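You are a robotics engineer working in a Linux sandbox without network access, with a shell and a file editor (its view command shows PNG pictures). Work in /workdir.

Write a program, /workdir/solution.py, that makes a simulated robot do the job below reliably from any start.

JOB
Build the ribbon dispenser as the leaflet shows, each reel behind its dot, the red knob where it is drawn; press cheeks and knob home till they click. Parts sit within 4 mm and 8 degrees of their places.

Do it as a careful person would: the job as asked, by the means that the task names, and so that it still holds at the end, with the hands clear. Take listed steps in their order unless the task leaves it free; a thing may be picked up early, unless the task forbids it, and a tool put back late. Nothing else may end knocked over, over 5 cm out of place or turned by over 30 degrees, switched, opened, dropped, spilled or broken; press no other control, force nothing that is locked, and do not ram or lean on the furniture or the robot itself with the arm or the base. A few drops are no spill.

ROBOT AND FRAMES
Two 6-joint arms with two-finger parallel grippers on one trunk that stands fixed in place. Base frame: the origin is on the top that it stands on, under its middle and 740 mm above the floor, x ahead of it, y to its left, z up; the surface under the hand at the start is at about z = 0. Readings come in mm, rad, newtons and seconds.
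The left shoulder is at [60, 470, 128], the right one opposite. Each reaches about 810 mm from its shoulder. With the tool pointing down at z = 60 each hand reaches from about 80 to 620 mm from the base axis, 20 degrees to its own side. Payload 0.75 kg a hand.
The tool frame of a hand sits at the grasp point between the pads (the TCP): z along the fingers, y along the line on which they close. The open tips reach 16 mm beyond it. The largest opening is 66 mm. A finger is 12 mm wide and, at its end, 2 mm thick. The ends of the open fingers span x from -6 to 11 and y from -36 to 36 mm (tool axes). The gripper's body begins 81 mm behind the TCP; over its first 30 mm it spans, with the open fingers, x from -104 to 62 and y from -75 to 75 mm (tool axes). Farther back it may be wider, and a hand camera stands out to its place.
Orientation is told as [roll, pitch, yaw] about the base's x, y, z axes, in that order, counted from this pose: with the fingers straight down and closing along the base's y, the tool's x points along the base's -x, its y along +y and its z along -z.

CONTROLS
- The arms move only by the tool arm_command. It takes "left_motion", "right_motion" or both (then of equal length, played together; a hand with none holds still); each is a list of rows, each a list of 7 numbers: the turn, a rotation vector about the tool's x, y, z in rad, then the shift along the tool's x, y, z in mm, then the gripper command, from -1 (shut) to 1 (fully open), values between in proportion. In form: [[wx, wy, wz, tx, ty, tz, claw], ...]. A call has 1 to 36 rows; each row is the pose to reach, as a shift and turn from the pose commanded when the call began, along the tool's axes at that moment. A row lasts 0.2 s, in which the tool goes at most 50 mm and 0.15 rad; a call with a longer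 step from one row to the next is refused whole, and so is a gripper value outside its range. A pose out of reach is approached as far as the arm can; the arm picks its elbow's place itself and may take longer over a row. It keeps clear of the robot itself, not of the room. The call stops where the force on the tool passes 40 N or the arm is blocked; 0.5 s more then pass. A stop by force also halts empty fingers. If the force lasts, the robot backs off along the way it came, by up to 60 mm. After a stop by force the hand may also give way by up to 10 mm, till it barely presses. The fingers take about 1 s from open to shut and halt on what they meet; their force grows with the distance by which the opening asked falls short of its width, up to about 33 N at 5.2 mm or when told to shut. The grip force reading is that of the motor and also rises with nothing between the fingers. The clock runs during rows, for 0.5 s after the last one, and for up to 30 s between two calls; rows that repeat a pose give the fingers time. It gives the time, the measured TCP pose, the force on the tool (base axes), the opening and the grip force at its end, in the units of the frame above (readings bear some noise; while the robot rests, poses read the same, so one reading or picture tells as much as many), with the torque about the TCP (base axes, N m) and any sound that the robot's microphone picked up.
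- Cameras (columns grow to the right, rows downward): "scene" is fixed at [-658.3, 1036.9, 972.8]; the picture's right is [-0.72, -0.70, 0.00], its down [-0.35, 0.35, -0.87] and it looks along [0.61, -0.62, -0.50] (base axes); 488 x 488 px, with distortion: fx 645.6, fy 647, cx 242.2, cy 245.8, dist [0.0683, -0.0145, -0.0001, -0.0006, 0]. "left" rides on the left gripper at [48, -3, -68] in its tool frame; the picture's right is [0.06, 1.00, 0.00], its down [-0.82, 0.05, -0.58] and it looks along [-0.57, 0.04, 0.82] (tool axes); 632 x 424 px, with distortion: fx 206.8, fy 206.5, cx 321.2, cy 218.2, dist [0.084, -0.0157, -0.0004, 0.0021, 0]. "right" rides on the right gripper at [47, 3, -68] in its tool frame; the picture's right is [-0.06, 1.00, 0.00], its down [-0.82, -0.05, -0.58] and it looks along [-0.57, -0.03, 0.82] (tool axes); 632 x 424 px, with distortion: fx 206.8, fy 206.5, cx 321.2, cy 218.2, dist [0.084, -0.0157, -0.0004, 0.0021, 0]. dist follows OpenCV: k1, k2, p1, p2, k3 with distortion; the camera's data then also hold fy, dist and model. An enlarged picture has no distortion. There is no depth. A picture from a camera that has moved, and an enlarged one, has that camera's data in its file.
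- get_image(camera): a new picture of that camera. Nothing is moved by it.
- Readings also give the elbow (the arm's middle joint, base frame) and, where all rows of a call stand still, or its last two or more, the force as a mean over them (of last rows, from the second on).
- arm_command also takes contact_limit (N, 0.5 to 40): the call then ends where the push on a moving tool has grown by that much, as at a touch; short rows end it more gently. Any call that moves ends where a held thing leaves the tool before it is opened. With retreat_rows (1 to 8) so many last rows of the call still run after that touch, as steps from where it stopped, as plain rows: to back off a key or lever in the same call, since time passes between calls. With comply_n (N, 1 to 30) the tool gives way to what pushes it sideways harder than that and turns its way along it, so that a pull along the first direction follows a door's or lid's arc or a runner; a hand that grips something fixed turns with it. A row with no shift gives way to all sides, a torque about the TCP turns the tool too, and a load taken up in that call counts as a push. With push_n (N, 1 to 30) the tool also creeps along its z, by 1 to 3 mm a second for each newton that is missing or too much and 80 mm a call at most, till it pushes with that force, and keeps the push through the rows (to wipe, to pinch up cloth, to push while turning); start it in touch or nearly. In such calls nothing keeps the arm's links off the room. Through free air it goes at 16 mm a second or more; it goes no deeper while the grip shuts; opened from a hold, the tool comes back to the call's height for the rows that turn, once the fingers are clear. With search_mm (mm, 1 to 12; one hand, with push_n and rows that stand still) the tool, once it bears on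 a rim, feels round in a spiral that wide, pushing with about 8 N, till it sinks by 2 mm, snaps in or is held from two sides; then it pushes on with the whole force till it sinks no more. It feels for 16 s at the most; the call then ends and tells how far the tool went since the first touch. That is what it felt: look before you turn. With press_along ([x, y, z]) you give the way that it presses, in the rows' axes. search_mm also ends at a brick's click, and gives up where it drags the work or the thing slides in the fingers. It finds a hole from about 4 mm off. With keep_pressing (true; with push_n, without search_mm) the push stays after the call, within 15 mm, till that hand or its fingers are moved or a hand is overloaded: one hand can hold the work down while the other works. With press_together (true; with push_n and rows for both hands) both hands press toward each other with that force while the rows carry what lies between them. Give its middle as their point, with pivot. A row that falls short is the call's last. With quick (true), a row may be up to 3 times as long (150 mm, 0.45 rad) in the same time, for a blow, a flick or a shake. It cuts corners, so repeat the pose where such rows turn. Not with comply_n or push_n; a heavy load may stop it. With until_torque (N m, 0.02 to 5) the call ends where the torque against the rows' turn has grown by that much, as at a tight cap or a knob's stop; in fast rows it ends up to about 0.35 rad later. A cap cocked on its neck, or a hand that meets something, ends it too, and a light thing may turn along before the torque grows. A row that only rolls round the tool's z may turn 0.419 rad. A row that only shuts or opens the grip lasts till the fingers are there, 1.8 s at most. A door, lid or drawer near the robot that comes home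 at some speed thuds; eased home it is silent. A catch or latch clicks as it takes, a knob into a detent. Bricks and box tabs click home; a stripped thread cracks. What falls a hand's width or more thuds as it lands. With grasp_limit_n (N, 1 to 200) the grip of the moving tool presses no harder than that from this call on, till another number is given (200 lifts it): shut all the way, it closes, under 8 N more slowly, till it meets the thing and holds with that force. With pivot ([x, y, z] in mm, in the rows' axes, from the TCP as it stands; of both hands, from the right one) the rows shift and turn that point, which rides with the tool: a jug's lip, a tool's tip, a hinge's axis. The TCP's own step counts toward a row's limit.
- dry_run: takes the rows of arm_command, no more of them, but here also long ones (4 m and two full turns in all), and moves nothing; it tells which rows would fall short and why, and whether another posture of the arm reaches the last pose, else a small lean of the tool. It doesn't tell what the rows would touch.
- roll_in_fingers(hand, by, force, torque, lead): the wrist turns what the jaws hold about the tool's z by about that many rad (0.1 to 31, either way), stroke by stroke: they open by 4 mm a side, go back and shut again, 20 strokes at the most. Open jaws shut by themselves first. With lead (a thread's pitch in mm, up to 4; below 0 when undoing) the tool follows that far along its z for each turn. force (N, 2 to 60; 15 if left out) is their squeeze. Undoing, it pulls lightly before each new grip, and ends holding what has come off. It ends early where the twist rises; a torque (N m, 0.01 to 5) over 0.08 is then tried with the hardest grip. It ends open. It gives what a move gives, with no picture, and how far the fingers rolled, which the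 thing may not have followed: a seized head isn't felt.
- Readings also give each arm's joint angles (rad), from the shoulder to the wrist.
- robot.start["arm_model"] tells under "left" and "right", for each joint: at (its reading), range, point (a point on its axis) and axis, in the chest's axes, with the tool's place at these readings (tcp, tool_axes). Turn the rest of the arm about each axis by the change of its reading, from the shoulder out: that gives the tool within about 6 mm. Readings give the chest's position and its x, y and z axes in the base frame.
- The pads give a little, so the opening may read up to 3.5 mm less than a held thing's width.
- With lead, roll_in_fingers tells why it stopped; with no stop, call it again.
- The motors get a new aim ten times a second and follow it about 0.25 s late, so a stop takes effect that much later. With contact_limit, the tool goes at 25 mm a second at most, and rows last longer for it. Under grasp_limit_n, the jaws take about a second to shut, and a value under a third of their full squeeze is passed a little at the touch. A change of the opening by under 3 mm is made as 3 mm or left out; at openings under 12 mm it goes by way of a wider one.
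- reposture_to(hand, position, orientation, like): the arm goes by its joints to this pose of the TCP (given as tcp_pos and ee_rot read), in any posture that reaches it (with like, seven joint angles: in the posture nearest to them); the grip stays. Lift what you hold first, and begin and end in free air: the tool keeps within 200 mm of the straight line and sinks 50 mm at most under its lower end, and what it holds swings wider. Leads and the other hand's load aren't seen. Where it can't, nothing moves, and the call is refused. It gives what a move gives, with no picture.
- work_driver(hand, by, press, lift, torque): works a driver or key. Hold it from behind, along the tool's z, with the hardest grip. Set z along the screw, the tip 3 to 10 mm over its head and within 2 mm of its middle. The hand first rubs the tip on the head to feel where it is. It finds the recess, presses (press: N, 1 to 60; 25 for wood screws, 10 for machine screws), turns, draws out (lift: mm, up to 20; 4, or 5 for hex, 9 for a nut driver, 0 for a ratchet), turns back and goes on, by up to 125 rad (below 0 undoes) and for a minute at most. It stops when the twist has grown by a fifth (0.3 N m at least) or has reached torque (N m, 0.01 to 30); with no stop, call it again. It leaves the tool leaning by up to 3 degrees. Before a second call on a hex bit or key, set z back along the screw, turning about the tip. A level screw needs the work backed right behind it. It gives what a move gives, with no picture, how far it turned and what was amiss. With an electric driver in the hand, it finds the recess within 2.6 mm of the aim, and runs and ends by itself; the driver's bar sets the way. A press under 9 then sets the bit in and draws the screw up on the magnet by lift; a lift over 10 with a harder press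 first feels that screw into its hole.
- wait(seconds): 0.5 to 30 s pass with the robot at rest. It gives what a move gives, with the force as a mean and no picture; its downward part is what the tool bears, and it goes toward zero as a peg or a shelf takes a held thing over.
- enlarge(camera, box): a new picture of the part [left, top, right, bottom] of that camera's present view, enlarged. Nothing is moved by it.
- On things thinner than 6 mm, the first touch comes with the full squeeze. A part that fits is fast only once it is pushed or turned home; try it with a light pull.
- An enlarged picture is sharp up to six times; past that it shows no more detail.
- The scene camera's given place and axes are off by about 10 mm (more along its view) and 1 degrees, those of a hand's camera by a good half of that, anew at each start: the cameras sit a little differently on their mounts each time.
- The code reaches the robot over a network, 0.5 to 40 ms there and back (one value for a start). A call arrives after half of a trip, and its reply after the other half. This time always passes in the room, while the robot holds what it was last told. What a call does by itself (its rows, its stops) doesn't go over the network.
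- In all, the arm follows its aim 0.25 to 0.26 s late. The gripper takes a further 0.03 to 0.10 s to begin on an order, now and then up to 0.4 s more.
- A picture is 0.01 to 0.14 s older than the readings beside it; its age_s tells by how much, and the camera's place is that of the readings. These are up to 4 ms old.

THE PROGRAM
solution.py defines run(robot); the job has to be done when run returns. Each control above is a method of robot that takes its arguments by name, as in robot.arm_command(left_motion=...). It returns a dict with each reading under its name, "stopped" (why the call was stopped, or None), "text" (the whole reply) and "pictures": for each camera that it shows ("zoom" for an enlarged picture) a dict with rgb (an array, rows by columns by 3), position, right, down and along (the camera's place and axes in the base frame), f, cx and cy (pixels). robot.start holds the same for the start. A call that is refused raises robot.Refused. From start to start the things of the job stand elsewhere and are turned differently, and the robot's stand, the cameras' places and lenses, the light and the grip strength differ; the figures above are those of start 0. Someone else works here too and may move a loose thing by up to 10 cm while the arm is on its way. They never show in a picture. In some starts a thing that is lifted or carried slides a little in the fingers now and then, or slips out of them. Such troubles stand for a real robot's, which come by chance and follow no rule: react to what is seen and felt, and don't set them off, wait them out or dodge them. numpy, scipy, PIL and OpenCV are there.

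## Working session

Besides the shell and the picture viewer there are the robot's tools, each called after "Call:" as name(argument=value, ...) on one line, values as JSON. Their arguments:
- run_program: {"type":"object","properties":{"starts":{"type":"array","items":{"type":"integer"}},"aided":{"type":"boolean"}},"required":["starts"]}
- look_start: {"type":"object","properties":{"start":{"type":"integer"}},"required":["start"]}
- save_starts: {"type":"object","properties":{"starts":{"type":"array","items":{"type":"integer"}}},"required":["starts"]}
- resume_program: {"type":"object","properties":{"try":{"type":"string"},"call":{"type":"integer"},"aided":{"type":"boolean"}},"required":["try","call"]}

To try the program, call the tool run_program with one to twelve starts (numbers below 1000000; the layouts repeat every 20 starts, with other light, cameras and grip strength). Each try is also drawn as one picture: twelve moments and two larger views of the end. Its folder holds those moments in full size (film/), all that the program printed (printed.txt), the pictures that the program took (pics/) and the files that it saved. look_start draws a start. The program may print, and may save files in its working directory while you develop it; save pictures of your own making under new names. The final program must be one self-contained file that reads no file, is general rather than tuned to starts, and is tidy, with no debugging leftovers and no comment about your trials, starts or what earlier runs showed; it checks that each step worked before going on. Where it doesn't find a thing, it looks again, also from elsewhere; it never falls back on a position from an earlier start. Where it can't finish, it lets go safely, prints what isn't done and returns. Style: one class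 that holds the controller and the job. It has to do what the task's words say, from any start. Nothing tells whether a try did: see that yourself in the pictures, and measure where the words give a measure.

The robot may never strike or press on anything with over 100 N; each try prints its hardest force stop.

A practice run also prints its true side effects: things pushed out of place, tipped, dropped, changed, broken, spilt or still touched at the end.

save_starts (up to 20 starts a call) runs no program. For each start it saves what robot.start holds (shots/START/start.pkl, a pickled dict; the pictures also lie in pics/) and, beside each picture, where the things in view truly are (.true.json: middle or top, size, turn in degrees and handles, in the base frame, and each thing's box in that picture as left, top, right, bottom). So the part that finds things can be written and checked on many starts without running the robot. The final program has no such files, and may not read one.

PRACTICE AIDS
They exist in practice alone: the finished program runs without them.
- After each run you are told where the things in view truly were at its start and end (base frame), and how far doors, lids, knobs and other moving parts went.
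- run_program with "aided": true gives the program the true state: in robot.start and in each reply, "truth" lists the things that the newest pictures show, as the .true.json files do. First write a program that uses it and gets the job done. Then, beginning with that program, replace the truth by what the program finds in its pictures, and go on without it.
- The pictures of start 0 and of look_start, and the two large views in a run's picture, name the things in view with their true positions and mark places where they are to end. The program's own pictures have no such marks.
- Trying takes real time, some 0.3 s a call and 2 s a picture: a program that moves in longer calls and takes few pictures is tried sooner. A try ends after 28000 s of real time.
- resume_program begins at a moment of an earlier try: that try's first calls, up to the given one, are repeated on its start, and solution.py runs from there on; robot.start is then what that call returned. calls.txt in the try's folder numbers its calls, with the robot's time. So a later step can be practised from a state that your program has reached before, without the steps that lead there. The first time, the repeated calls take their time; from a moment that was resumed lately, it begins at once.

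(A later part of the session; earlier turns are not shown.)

View /workdir/pics/m.png

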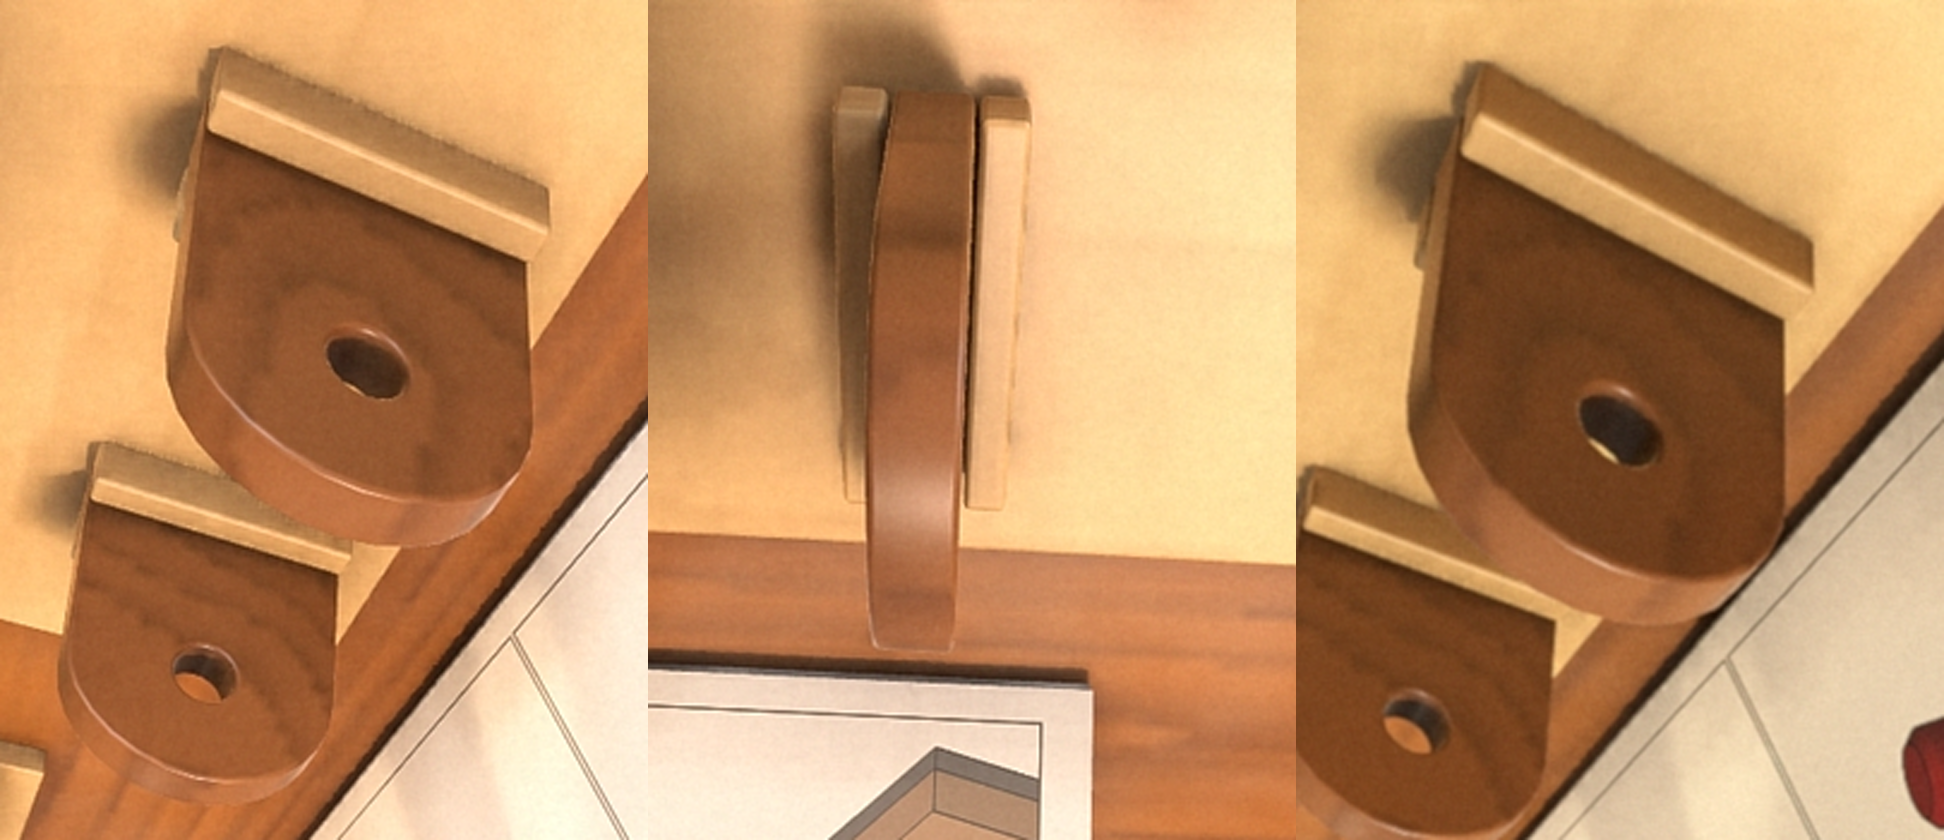

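```bash
cd /workdir/dev; wc -l *.py; cat geom.py kin.py
```

```text
    7 build.py
  356 ctl.py
   61 ctl0.py
   59 devtail.py
   10 dv.py
   28 e1.py
   25 e2.py
   14 e3.py
   15 e4.py
  163 find.py
  311 fit.py
   77 geom.py
   94 kin.py
   27 meas.py
   16 mont.py
   36 shapecal.py
   81 shapes.py
   13 t1.py
   54 t10.py
   15 t11.py
    9 t12.py
   14 t13.py
   20 t14.py
   11 t15.py
   15 t16.py
   11 t17.py
   52 t2.py
   10 t3.py
   29 t4.py
   12 t5.py
   19 t6.py
   35 t7.py
   47 t8.py
   30 t9.py
   11 viz.py
 1787 total
from types import SimpleNamespace as Record

import cv2
import numpy as np
from scipy.spatial import ConvexHull
from scipy.spatial.transform import Rotation

EX, EY, EZ = np.eye(3)
DEG = np.pi / 180


# ---------------------------------------------------------------- rigid motions

def unit(v):
    v = np.asarray(v, float)
    return v / np.maximum(np.linalg.norm(v, axis=-1, keepdims=True), 1e-9)


def turn(vector):
    return Rotation.from_rotvec(np.asarray(vector, float)).as_matrix()


def turn_of(matrix):
    return Rotation.from_matrix(matrix[:3, :3]).as_rotvec()


def frame(place=(0, 0, 0), axes=None):
    T = np.eye(4)
    T[:3, 3] = place
    if axes is not None:
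        T[:3, :3] = axes
    return T


def inv(T):
    return frame(-T[:3, :3].T @ T[:3, 3], T[:3, :3].T)


def apply(T, points):
    return np.asarray(points, float) @ T[:3, :3].T + T[:3, 3]


def nudged(T, twist):
    """T turned about its own origin by twist[:3] and shifted by twist[3:], in outer axes."""
    return frame(T[:3, 3] + twist[3:], turn(twist[:3]) @ T[:3, :3])


def shifted(T, shift):
    return frame(T[:3, 3] + shift, T[:3, :3])


def twist_between(A, B):
    """The twist that nudges A onto B."""
    return np.r_[turn_of(B[:3, :3] @ A[:3, :3].T), B[:3, 3] - A[:3, 3]]


def flat(x, y, z, yaw):
    return frame((x, y, z), turn(EZ * yaw))


def heading(vector):
    return float(np.arctan2(vector[1], vector[0]))


def wrap(angle, period=2 * np.pi):
    return (angle + period / 2) % period - period / 2


def tool_axes(yaw=0.0, pitch=0.0, roll=0.0):
    return Rotation.from_euler('xyz', [roll, pitch, yaw]).as_matrix() @ np.diag([-1.0, 1, -1])


def axes_with_z(z, x_hint=EZ):
    z = unit(z)
    y = np.cross(z, x_hint)
    y = unit(y if np.linalg.norm(y) > 0.05 else np.cross(z, EX + 0.3 * EY))
    return np.column_stack([np.cross(y, z), y, z])
from geom import *
#<<
# ---------------------------------------------------------------- arm kinematics

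JOINTS = [0, 1, 3, 4, 5, 6]
ERROR_SD = np.r_[np.array([1, 1, 1, 3, 3, 3]) * DEG, [0.3 * DEG] * 3, [1.5] * 3, [0.5 * DEG] * 3, [1.0] * 3]


def arm_chain(model, chest):
    u, _, v = np.linalg.svd(np.array(model['tool_axes']).T)
    limits = np.array(model['range'])[JOINTS] + [0.08, -0.08]
    limits[2, 0], limits[4, 1] = 0.45, 1.85
    return Record(axes=unit(np.array(model['axis'])[JOINTS]) @ chest[:3, :3].T, limits=limits,
                  points=apply(chest, np.array(model['point'])[JOINTS]),
                  at=np.array(model['at'])[JOINTS], tool=chest @ frame(model['tcp'], u @ v))


def corrected(chain, errors):
    """The chain with its joint offsets, the twist of its foot and the twist of its tool applied."""
    foot, tool = nudged(np.eye(4), errors[6:12]), nudged(np.eye(4), errors[12:])
    return Record(axes=chain.axes @ foot[:3, :3].T, points=apply(foot, chain.points), limits=chain.limits,
                  at=chain.at - errors[:6], tool=foot @ chain.tool @ tool)


def forward(chain, q):
    """The tool's pose at joint angles q, and its twist for a turn of each joint."""
    T, axes, points = np.eye(4), [], []
    turns = Rotation.from_rotvec(chain.axes * (q - chain.at)[:, None]).as_matrix()
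    for R, axis, point in zip(turns, chain.axes, chain.points):
        axes.append(T[:3, :3] @ axis)
        points.append(apply(T, point))
        T = T @ frame(point - R @ point, R)
    T = T @ chain.tool
    return T, np.hstack([axes, np.cross(axes, T[:3, 3] - np.array(points))]).T


def joints_for(chain, T, q, bounded=True):
    """The joint angles nearest to q for a tool pose, and by how far (mm) they miss it."""
    scale = np.array([200.0, 200, 200, 1, 1, 1])
    for _ in range(20):
        here, J = forward(chain, q)
        miss, J = twist_between(here, T) * scale, J * scale[:, None]
        step = np.linalg.solve(J.T @ J + 25 * np.eye(6), J.T @ miss)
        step *= min(1.0, 0.5 / max(np.abs(step).max(), 1e-9))
        before, q = q, np.clip(q + step, *chain.limits.T) if bounded else q + step
        if np.abs(q - before).max() < 5e-5:
            break
    return q, float(np.linalg.norm(miss))


def posture_for(chain, T):
    """The elbow-up joint angles for a tool pose, and by how far (mm) they miss it."""
    outward = T[:3, 3] - 200 * T[:3, 2] - chain.points[0]
    swing = wrap(heading(outward) - heading(chain.points[4] - chain.points[0])) * chain.axes[0, 2]
    q = np.array([chain.at[0] + swing, 0.3, 1.5, 0.0, 1.2, 0.0])
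    here = forward(chain, q)[0]
    local = inv(here) @ T
    q[5] = -np.arctan2(local[1, 0] - local[0, 1], local[0, 0] + local[1, 1])
    q[5] *= -np.sign(chain.axes[5] @ chain.tool[:3, 2])
    return joints_for(chain, T, q)


def carried(lever):
    """The matrix that takes a twist about one point to the same twist about a point at lever from it."""
    return np.block([[np.eye(3), np.zeros((3, 3))], [np.cross(np.eye(3), lever).T, np.eye(3)]])


def calibrate(arms, sightings, rests):
    """Fits the arms' errors, and the places where the base rested flat, to all sightings of it."""
    used = sorted({s.rest for s in sightings})
    n = 18 * len(arms)
    for _ in range(4):
        H = np.diag(np.r_[np.tile(ERROR_SD ** -2, len(arms)), np.full(3 * len(used), 1e-9)])
        g = -np.r_[np.concatenate([arm.errors / ERROR_SD ** 2 for arm in arms]), np.zeros(3 * len(used))]
        for s in sightings:
            hand, joints = forward(s.arm.true, s.q)
            seen = hand @ s.relative
            i, k = 18 * [arm is s.arm for arm in arms].index(True), n + 3 * used.index(s.rest)
            moves = np.hstack([joints, carried(hand[:3, 3]), np.kron(np.eye(2), hand[:3, :3])])
            J = np.zeros((6, len(g)))
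            J[:, i:i + 18] = carried(seen[:3, 3] - hand[:3, 3]) @ moves
            J[2:5, k:k + 3] = -np.eye(3)
            miss = twist_between(seen, rests[s.rest])
            s.misfit = miss @ s.weight @ miss
            weight = s.weight / (1 + s.misfit / 60) if s.tried else s.weight
            s.tried = True
            H += J.T @ weight @ J
            g += J.T @ weight @ miss
        step = np.linalg.solve(H, g)
        for i, arm in enumerate(arms):
            arm.errors = arm.errors + step[18 * i:18 * i + 18]
            arm.true = corrected(arm.chain, arm.errors)
        for k, rest in enumerate(used):
            rests[rest] = nudged(rests[rest], np.r_[0, 0, step[n + 3 * k:n + 3 * k + 3], 0])
```

```bash
cd /workdir/dev; cat fit.py shapes.py
```

```text
from geom import *
#<<
# ---------------------------------------------------------------- shapes
# A shape is a set of edge samples (place, tangent, outward side, expected colour step outward in
# Lab, weight), of round barrels along its z whose outline depends on the view, and of convex
# solids that hide what lies behind them.

ANY_STEP = (0.0, 0.0, 0.0)
DARKER, LIGHTER = (-1.0, 0.0, 0.0), (1.0, 0.0, 0.0)


def samples(points, tangent, outward, step=ANY_STEP, weight=1.0):
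    points = np.atleast_2d(points)
    columns = [np.broadcast_to(np.asarray(c, float), points.shape) for c in (tangent, outward, step)]
    return np.hstack([points, *columns, np.full((len(points), 1), weight)])


def line(a, b, outward, step=ANY_STEP, weight=1.0, gap=3.0):
    a, b = np.array(a, float), np.array(b, float)
    n = max(2, int(np.linalg.norm(b - a) / gap))
    t = (np.arange(n)[:, None] + 0.7) / (n + 0.4)
    return samples(a + t * (b - a), unit(b - a), outward, step, weight)


def rectangle(x0, x1, y0, y1, z, step=ANY_STEP, weight=1.0, gap=3.0):
    return np.vstack([line((x0, y0, z), (x1, y0, z), -EY, step, weight, gap),
                      line((x0, y1, z), (x1, y1, z), EY, step, weight, gap),
                      line((x0, y0, z), (x0, y1, z), -EX, step, weight, gap),
                      line((x1, y0, z), (x1, y1, z), EX, step, weight, gap)])


def arc(centre, radius, n, step=ANY_STEP, weight=1.0, u=EX, v=EY, span=2 * np.pi):
    a = (np.arange(n)[:, None] + 0.5) * span / n
    outward = np.cos(a) * u + np.sin(a) * v
    return samples(centre + radius * outward, np.cos(a) * v - np.sin(a) * u, outward, step, weight)


def solid(points, shrink=0.3):
    planes = np.unique(np.round(ConvexHull(points).equations, 5), axis=0)
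    return planes + [0, 0, 0, shrink]


def block(x0, x1, y0, y1, z0, z1):
    return solid([(x, y, z) for x in (x0, x1) for y in (y0, y1) for z in (z0, z1)])


def drum(*profile):
    a = np.arange(16) * np.pi / 8
    return solid([(r * np.cos(t), r * np.sin(t), z) for z, r in profile for t in a])


def shape(edges, solids, barrels=()):
    edges = np.vstack(edges)
    return Record(edges=edges, solids=list(solids), barrels=list(barrels),
                  middle=(edges[:, :3].min(0) + edges[:, :3].max(0)) / 2)


def outline(form, eye):
    """All edge samples of a shape as seen from a point given in its own frame."""
    parts = [form.edges]
    far = np.hypot(eye[0], eye[1])
    for z0, z1, radius, step, weight in form.barrels:
        if far > radius * 1.2:
            for side in (-1, 1):
                a = heading(eye) + side * np.arccos(radius / far)
                out = np.array([np.cos(a), np.sin(a), 0])
                parts.append(line(radius * out + z0 * EZ, radius * out + z1 * EZ, out, step, weight, 2.0))
    return np.vstack(parts)


def body(form, T, turn_sd=0.0, shift_sd=0.0, parent=None):
    """A shape at pose T (in its parent's frame), free to move by so much about and along the
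    parent's axes."""
    sd = np.r_[np.broadcast_to(turn_sd, 3), np.broadcast_to(shift_sd, 3)].astype(float)
    return Record(form=form, T=T.copy(), prior=T.copy(), sd=sd, parent=parent, cov=np.diag(sd ** 2))


def world(thing):
    return thing.T if thing.parent is None else world(thing.parent) @ thing.T


def hidden(points, eye, things):
    """Which points lie behind a solid of one of the things."""
    out = np.zeros(len(points), bool)
    for thing in things:
        back = inv(world(thing))
        p, e = apply(back, points), apply(back, eye)
        for planes in thing.form.solids:
            start = p @ planes[:, :3].T + planes[:, 3]
            end = planes[:, :3] @ e + planes[:, 3]
            t = start / np.where(np.abs(start - end) < 1e-9, 1e-9, start - end)
            enter = np.where(start > 0, np.where(end > 0, 2.0, t), 0.0).max(axis=1)
            leave = np.where((start <= 0) & (end > 0), t, 1.0).min(axis=1)
            out |= enter < leave
    return out


# ---------------------------------------------------------------- pictures

def camera_pose(picture):
    u, _, v = np.linalg.svd(np.column_stack([picture['right'], picture['down'], picture['along']]))
    return frame(picture['position'], u @ v)


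def make_view(picture, camera):
    rgb = np.ascontiguousarray(picture['rgb'])
    lab = cv2.cvtColor(cv2.GaussianBlur(rgb.astype(np.float32) / 255, (0, 0), 0.8), cv2.COLOR_RGB2Lab)
    return Record(rgb=rgb, lab=lab, slopes={}, camera=camera, size=np.array(rgb.shape[1::-1]),
                  f=np.array([picture['f'], picture.get('fy', picture['f'])]),
                  centre=np.array([picture['cx'], picture['cy']]) - 0.5,
                  dist=np.array(picture.get('dist', np.zeros(5)), float))


def distort(xy, dist):
    x, y = xy[..., 0], xy[..., 1]
    r2 = np.minimum(x * x + y * y, 4.0)
    k = 1 + r2 * (dist[0] + r2 * (dist[1] + r2 * dist[4]))
    return np.stack([x * k + 2 * dist[2] * x * y + dist[3] * (r2 + 2 * x * x),
                     y * k + 2 * dist[3] * x * y + dist[2] * (r2 + 2 * y * y)], -1)


def project(view, points):
    p = apply(inv(world(view.camera)), points)
    uv = distort(p[..., :2] / np.maximum(p[..., 2:], 1e-3), view.dist) * view.f + view.centre
    return np.where(p[..., 2:] > 5, uv, -1e4)


def rays(view, pixels):
    seen = (np.asarray(pixels, float) - view.centre) / view.f
    xy = seen.copy()
    for _ in range(12):
        xy += 0.8 * (seen - distort(xy, view.dist))
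    return unit(np.concatenate([xy, np.ones_like(xy[..., :1])], -1)) @ world(view.camera)[:3, :3].T


def eye_of(view):
    return world(view.camera)[:3, 3]


def at_height(view, pixels, z):
    d, eye = rays(view, pixels), eye_of(view)
    return eye + d * (z - eye[2]) / np.minimum(d[..., 2:], -1e-3)


def inside(view, uv, margin=3):
    return np.all((uv >= margin) & (uv <= view.size - 1 - margin), axis=-1)


def colours_at(image, uv):
    uv = np.asarray(uv, np.float32)
    grid = uv.reshape(len(uv), -1, 2)
    out = cv2.remap(image, grid[..., 0], grid[..., 1], cv2.INTER_LINEAR, borderMode=cv2.BORDER_REPLICATE)
    return out.reshape(*uv.shape[:-1], -1)


# ---------------------------------------------------------------- fitting shapes to pictures

def visible_edges(view, thing, others):
    T, eye = world(thing), eye_of(view)
    rows = outline(thing.form, apply(inv(T), eye))
    points = apply(T, rows[:, :3])
    uv = project(view, points)
    along = project(view, points + 0.2 * rows[:, 3:6] @ T[:3, :3].T) - uv
    scale = view.f[0] / np.linalg.norm(points - eye, axis=1)
    keep = inside(view, uv, 4) & (np.linalg.norm(along, axis=1) > 0.03 * scale)
    keep[keep] = ~hidden(points[keep], eye, [thing] + [o for o in others if o is not thing])
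    rows, points, uv, along = rows[keep], points[keep], uv[keep], unit(along[keep])
    normal = along[:, ::-1] * [1, -1]
    outward = project(view, points + 0.2 * rows[:, 6:9] @ T[:3, :3].T) - uv
    normal *= np.where(np.sum(normal * outward, 1) < 0, -1, 1)[:, None]
    return Record(view=view, thing=thing, local=rows[:, :3], uv=uv, along=along, normal=normal,
                  step=rows[:, 9:12], weight=rows[:, 12], scale=scale[keep])


def edge_strength(edges, reach):
    """The colour step across each edge sample at every whole pixel within reach."""
    k = np.arange(-reach - 2, reach + 3)
    spread = np.clip(edges.scale * 0.6, 1.0, 3.0)[:, None, None, None]
    uv = (edges.uv[:, None, None] + k[None, :, None, None] * edges.normal[:, None, None]
          + spread * np.array([-1, 0, 1])[None, None, :, None] * edges.along[:, None, None])
    profile = colours_at(edges.view.lab, uv).mean(axis=2)
    change = (profile[:, 2:] - profile[:, :-2]) / 2
    strength = np.linalg.norm(change, axis=2)
    agrees = np.einsum('nkc,nc->nk', change, edges.step) >= 0
    return strength * agrees * inside(edges.view, uv[:, 1:-1, 1], 1)


def find_candidates(edges, reach, count=5):
    """Adds the strongest colour steps near each sample: how far outward they lie, and how clear."""
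    s = edge_strength(edges, reach)
    a, b, c = s[:, :-2], s[:, 1:-1], s[:, 2:]
    peak = np.where((b > a) & (b >= c) & (b > 0.5), b, 0.0)
    offset = np.arange(-reach, reach + 1) + np.clip((c - a) / np.maximum(2 * (2 * b - a - c), 1e-6), -0.5, 0.5)
    best = np.argsort(-peak, axis=1)[:, :count]
    edges.offset = np.take_along_axis(offset, best, 1)
    peak = np.take_along_axis(peak, best, 1)
    edges.clear = peak ** 2 / (peak ** 2 + 2.5 ** 2)


def lineage(thing):
    return [] if thing is None else [thing] + lineage(thing.parent)


def misfit(edges, blur):
    """Each sample's distance to the steps near it (pixels), and how much that counts."""
    points = apply(world(edges.thing), edges.local)
    moved = np.sum((project(edges.view, points) - edges.uv) * edges.normal, 1)
    gap = edges.offset - moved[:, None]
    sd = np.hypot(blur * edges.scale, 0.6)
    belief = edges.clear * np.exp(-0.5 * (gap / sd[:, None]) ** 2)
    total = belief.sum(1)
    return points, (belief * gap).sum(1) / np.maximum(total, 1e-9), total / (total + 0.15), sd


def improve(groups, free, blur):
    """One Gauss-Newton step on the poses of all free bodies."""
    index = {id(thing): 6 * i for i, thing in enumerate(free)}
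    sd = np.maximum(np.concatenate([thing.sd for thing in free]), 1e-6)
    H = np.diag(1 / sd ** 2)
    g = np.concatenate([twist_between(thing.T, thing.prior) for thing in free]) / sd ** 2
    for edges in groups:
        points, gap, trust, spread = misfit(edges, blur)
        here = project(edges.view, points)
        slope = np.stack([np.sum((project(edges.view, points + 0.05 * e) - here) * edges.normal, 1)
                          for e in np.eye(3)], 1) / 0.05
        J = np.zeros((len(points), len(g)))
        for sign, chain in ((1, lineage(edges.thing)), (-1, lineage(edges.view.camera))):
            for thing in chain:
                if id(thing) in index:
                    axes = np.eye(3) if thing.parent is None else world(thing.parent)[:3, :3]
                    lever = np.cross(points - world(thing)[:3, 3], slope)
                    J[:, index[id(thing)]:index[id(thing)] + 6] += sign * np.hstack([lever @ axes, slope @ axes])
        w = edges.weight * trust / (2 * spread) ** 2
        H += J.T @ (J * w[:, None])
        g += J.T @ (w * gap)
    cov = np.linalg.inv(H * np.outer(sd, sd)) * np.outer(sd, sd)
    step = cov @ g
    for thing in free:
        i = index[id(thing)]
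        thing.T = nudged(thing.T, step[i:i + 6])
        thing.cov = cov[i:i + 6, i:i + 6]


def fit(views, things, others=(), blurs=(3.0, 1.5, 0.7, 0.35)):
    """Moves the free bodies (things, cameras and their parents) till the shapes' edges lie on the
    pictures' edges. blurs are the misfits (mm) to allow for, stage by stage. Each thing gets
    'seen', its number of visible samples, and 'match', the share of them that found an edge."""
    chains = [b for t in list(things) + [v.camera for v in views] for b in lineage(t)]
    free = list({id(b): b for b in chains if b.sd.any()}.values())
    groups = []
    for blur in blurs:
        groups = [visible_edges(view, thing, list(things) + list(others)) for view in views for thing in things]
        groups = [edges for edges in groups if len(edges.uv)]
        for edges in groups:
            find_candidates(edges, int(np.clip(3 * blur * edges.scale.max() + 3, 4, 60)), 8 if blur > 2 else 4)
        for _ in range(5 if free else 0):
            improve(groups, free, blur)
    for thing in things:
        trust = [misfit(edges, blurs[-1])[2] for edges in groups if edges.thing is thing]
        trust = np.concatenate(trust) if trust else np.zeros(0)
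        thing.seen, thing.match = len(trust), float(np.mean(trust > 0.5)) if len(trust) else 0.0
    return groups


def edge_scores(view, edges, placed, soft):
    """How well each set of placed sample points (sets, samples, 3) lies on the picture's edges,
    blurred by about soft pixels."""
    soft = 1.4 ** round(np.log(soft) / np.log(1.4))
    if soft not in view.slopes:
        lab = cv2.GaussianBlur(view.lab, (0, 0), soft)
        view.slopes[soft] = [cv2.Sobel(lab, cv2.CV_32F, *d, scale=np.hypot(soft, 1.0) / 8) for d in ((1, 0), (0, 1))]
    uv = project(view, placed)
    gx, gy = (colours_at(slope, uv) for slope in view.slopes[soft])
    normal, tangent = edges.normal.astype(np.float32), edges.along.astype(np.float32)
    across = gx * normal[:, :1] + gy * normal[:, 1:]
    along = gx * tangent[:, :1] + gy * tangent[:, 1:]
    strength = np.sqrt(np.einsum('tnc,tnc->tn', across, across)) - np.sqrt(np.einsum('tnc,tnc->tn', along, along))
    strength = np.maximum(strength, 0) * (np.einsum('tnc,nc->tn', across, edges.step) >= 0) * inside(view, uv, 1)
    return strength / (strength + 3.0) @ edges.weight


def grid(*spans):
    """All twists on a grid; a span is (reach, step) or None, for the three turns and three shifts."""
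    ticks = [np.arange(-round(s[0] / s[1]), round(s[0] / s[1]) + 1) * s[1] if s else [0.0] for s in spans]
    return np.stack(np.meshgrid(*ticks, indexing='ij'), -1).reshape(-1, 6)


def search(view, things, mover, twists, others=(), blur=1.5):
    """Tries twists of one body (the thing, or else the camera), leaves it at the best and returns
    how well the edges lie then, from 0 to 1."""
    axes = np.eye(3) if mover.parent is None else world(mover.parent)[:3, :3]
    turns = Rotation.from_rotvec(twists[:, :3] @ axes.T).as_matrix()
    shifts, origin = twists[:, 3:] @ axes.T, world(mover)[:3, 3]
    total, count = np.zeros(len(twists)), 25.0
    for thing in things:
        edges = visible_edges(view, thing, list(things) + list(others))
        if not len(edges.uv):
            continue
        thin = max(1, len(edges.uv) // 100)
        for name in ('local', 'normal', 'along', 'step', 'weight'):
            setattr(edges, name, getattr(edges, name)[::thin])
        points = apply(world(thing), edges.local) - origin
        if mover is view.camera:
            placed = (points - shifts[:, None]) @ turns
        else:
            placed = points @ turns.transpose(0, 2, 1) + shifts[:, None]
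        total += thin * edge_scores(view, edges, placed + origin, max(0.8, blur * np.median(edges.scale) / 2))
        count += thin * edges.weight.sum()
    total *= 1 - 0.04 * np.linalg.norm(twists / np.maximum(np.abs(twists).max(0), 1e-9), axis=1)
    mover.T = nudged(mover.T, twists[np.argmax(total)])
    return total.max() / count
from fit import *
#<<
# ---------------------------------------------------------------- the parts
# The base's frame lies in the middle of its underside, x towards the knob's end, the dots at -y.

COLOURS = ('pink', 'yellow', 'teal', 'purple')
DECK, RAIL_TOP, MIDLINE, SLOT_X, SLOT_FLOOR = 20.2, 28.0, 3.5, 102.0, 8.0
POCKET_X = (-63.0, -21.0, 21.0, 63.0)
DOTS = np.array([(x, -36.3, DECK) for x in POCKET_X])
HOLE_HEIGHT, REEL_RADIUS, ROD_LENGTH, HEAD_LENGTH, KNOB_LENGTH = 40.0, 28.0, 228.0, 20.0, 21.0


def base_shape():
    edges = [rectangle(-120, 120, -48.5, 48.5, DECK, (-1, -1, 0), gap=4)]
    solids = [block(-120, 120, -48.5, 48.5, 0, DECK)]
    for side in (-1, 1):
        edges.append(rectangle(side * SLOT_X - 5.4, side * SLOT_X + 5.4, -21.8, 28.8, DECK, LIGHTER, gap=2.6))
        y0, y1 = sorted((MIDLINE + side * 20.6, MIDLINE + side * 26.9))
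        edges.append(rectangle(-77.9, 77.9, y0, y1, RAIL_TOP, weight=0.4, gap=4.4))
        solids.append(block(-77.9, 77.9, y0, y1, 20, RAIL_TOP))
    for dot, step in zip(DOTS, [(-0.5, -1, 0), (-1, 0, -1), (0, 1, 1), (0, 0, 1)]):
        edges.append(arc(dot, 7.5, 20, step, 1.5))
        for side in (-1, 1):
            x0, x1 = sorted((dot[0] + side * 12.3, dot[0] + side * 15.1))
            edges += [line((x0, -13.5, RAIL_TOP), (x0, 20.5, RAIL_TOP), -EX, DARKER, 0.3, 4.4),
                      line((x1, -13.5, RAIL_TOP), (x1, 20.5, RAIL_TOP), EX, DARKER, 0.3, 4.4)]
            solids.append(block(x0, x1, -17, 24, 20, RAIL_TOP))
    return shape(edges, solids)


def cheek_shape():
    """Upright on its foot, its faces across x."""
    a = np.linspace(0, np.pi, 9)
    rim = [(25, 0)] + list(zip(25 * np.cos(a), 39 + 22 * np.sin(a))) + [(-25, 0), (25, 0)]
    edges = []
    for x in (-5.0, 5.0):
        edges.append(arc(np.array([x, 0, HOLE_HEIGHT]), 5.4, 14, u=EY, v=EZ))
        edges += [line((x, *p), (x, *q), (x / 5, q[1] - p[1], p[0] - q[0]), gap=2.4) for p, q in zip(rim, rim[1:])]
    edges += [line((-5, y, 0), (5, y, 0), -EZ, gap=1.2) for y in (-25, 25)]
    return shape(edges, [solid([(x, *p) for x in (-5, 5) for p in rim])])


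def reel_shape():
    """About its middle, its axis along z."""
    edges = [arc(EZ * side * z, r, n) for side in (-1, 1) for z, r, n in ((11, 28, 48), (9.35, 28, 48), (11, 8.6, 18))]
    solids = [drum((-11, 25.5), (11, 25.5)), drum((-11, 28), (-9.35, 28)), drum((11, 28), (9.35, 28))]
    return shape(edges, solids, [(-8, 8, 25.5, ANY_STEP, 1)])


def knob_shape():
    """Its mouth at the origin, its closed end towards z."""
    edges = [arc(0 * EZ, 12, 28), arc(16.5 * EZ, 12, 28), arc(KNOB_LENGTH * EZ, 9, 24)]
    return shape(edges, [drum((0, 12), (16.5, 12), (KNOB_LENGTH, 9))], [(1, 15, 12, ANY_STEP, 1)])


def rod_shape():
    """The shoulder of its head at the origin, its tip towards z."""
    edges = [arc(0 * EZ, 11, 28), arc((2 - HEAD_LENGTH) * EZ, 11, 28), arc(-HEAD_LENGTH * EZ, 9, 24),
             arc(ROD_LENGTH * EZ, 2.5, 10), arc((ROD_LENGTH - 4) * EZ, 5, 12)]
    solids = [drum((0, 11), (2 - HEAD_LENGTH, 11), (-HEAD_LENGTH, 9)),
              drum((0, 5), (ROD_LENGTH - 4, 5), (ROD_LENGTH, 2.5))]
    return shape(edges, solids, [(-16, -1, 11, ANY_STEP, 1), (2, ROD_LENGTH - 5, 5, ANY_STEP, 0.5)])


def finger_shapes():
    """One finger in tool axes, its pad at y = 0: its outline, and the room that it hides."""
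    back, front, outer = np.array([-1.2, 0, 16]), np.array([8.7, 0, 16]), np.array([8.7, 1.5, 16])
    edges = [line(back, front, EZ, LIGHTER, 2, 1.1), line(back, (-14.2, 3.5, -20.8), -EX, LIGHTER, 1, 1.5),
             line(outer, (14.4, 13.3, -11.6), EX + EY, LIGHTER, 1, 1.1)]
    wedge = [(x, y, 17) for x in (-2, 9.7) for y in (-0.3, 2.5)]
    wedge += [(-28, 4, -60), (26, 0, -60), (-28, 35, -60), (26, 37, -60)]
    knuckle = [(x, y, z) for x in (0, 28) for y in (1, 26) for z in (-36, -70)]
    return shape(edges, []), shape(edges, [solid(wedge, 0), solid(knuckle, 0)])


BASE, CHEEK, REEL, KNOB, ROD = base_shape(), cheek_shape(), reel_shape(), knob_shape(), rod_shape()
FINGER_OUTLINE, FINGER = finger_shapes()


def fingers(form, width, hand):
    return [body(form, np.diag([1.0, side, 1, 1]) @ frame((0, width / 2, 0)), parent=hand) for side in (1, -1)]
```

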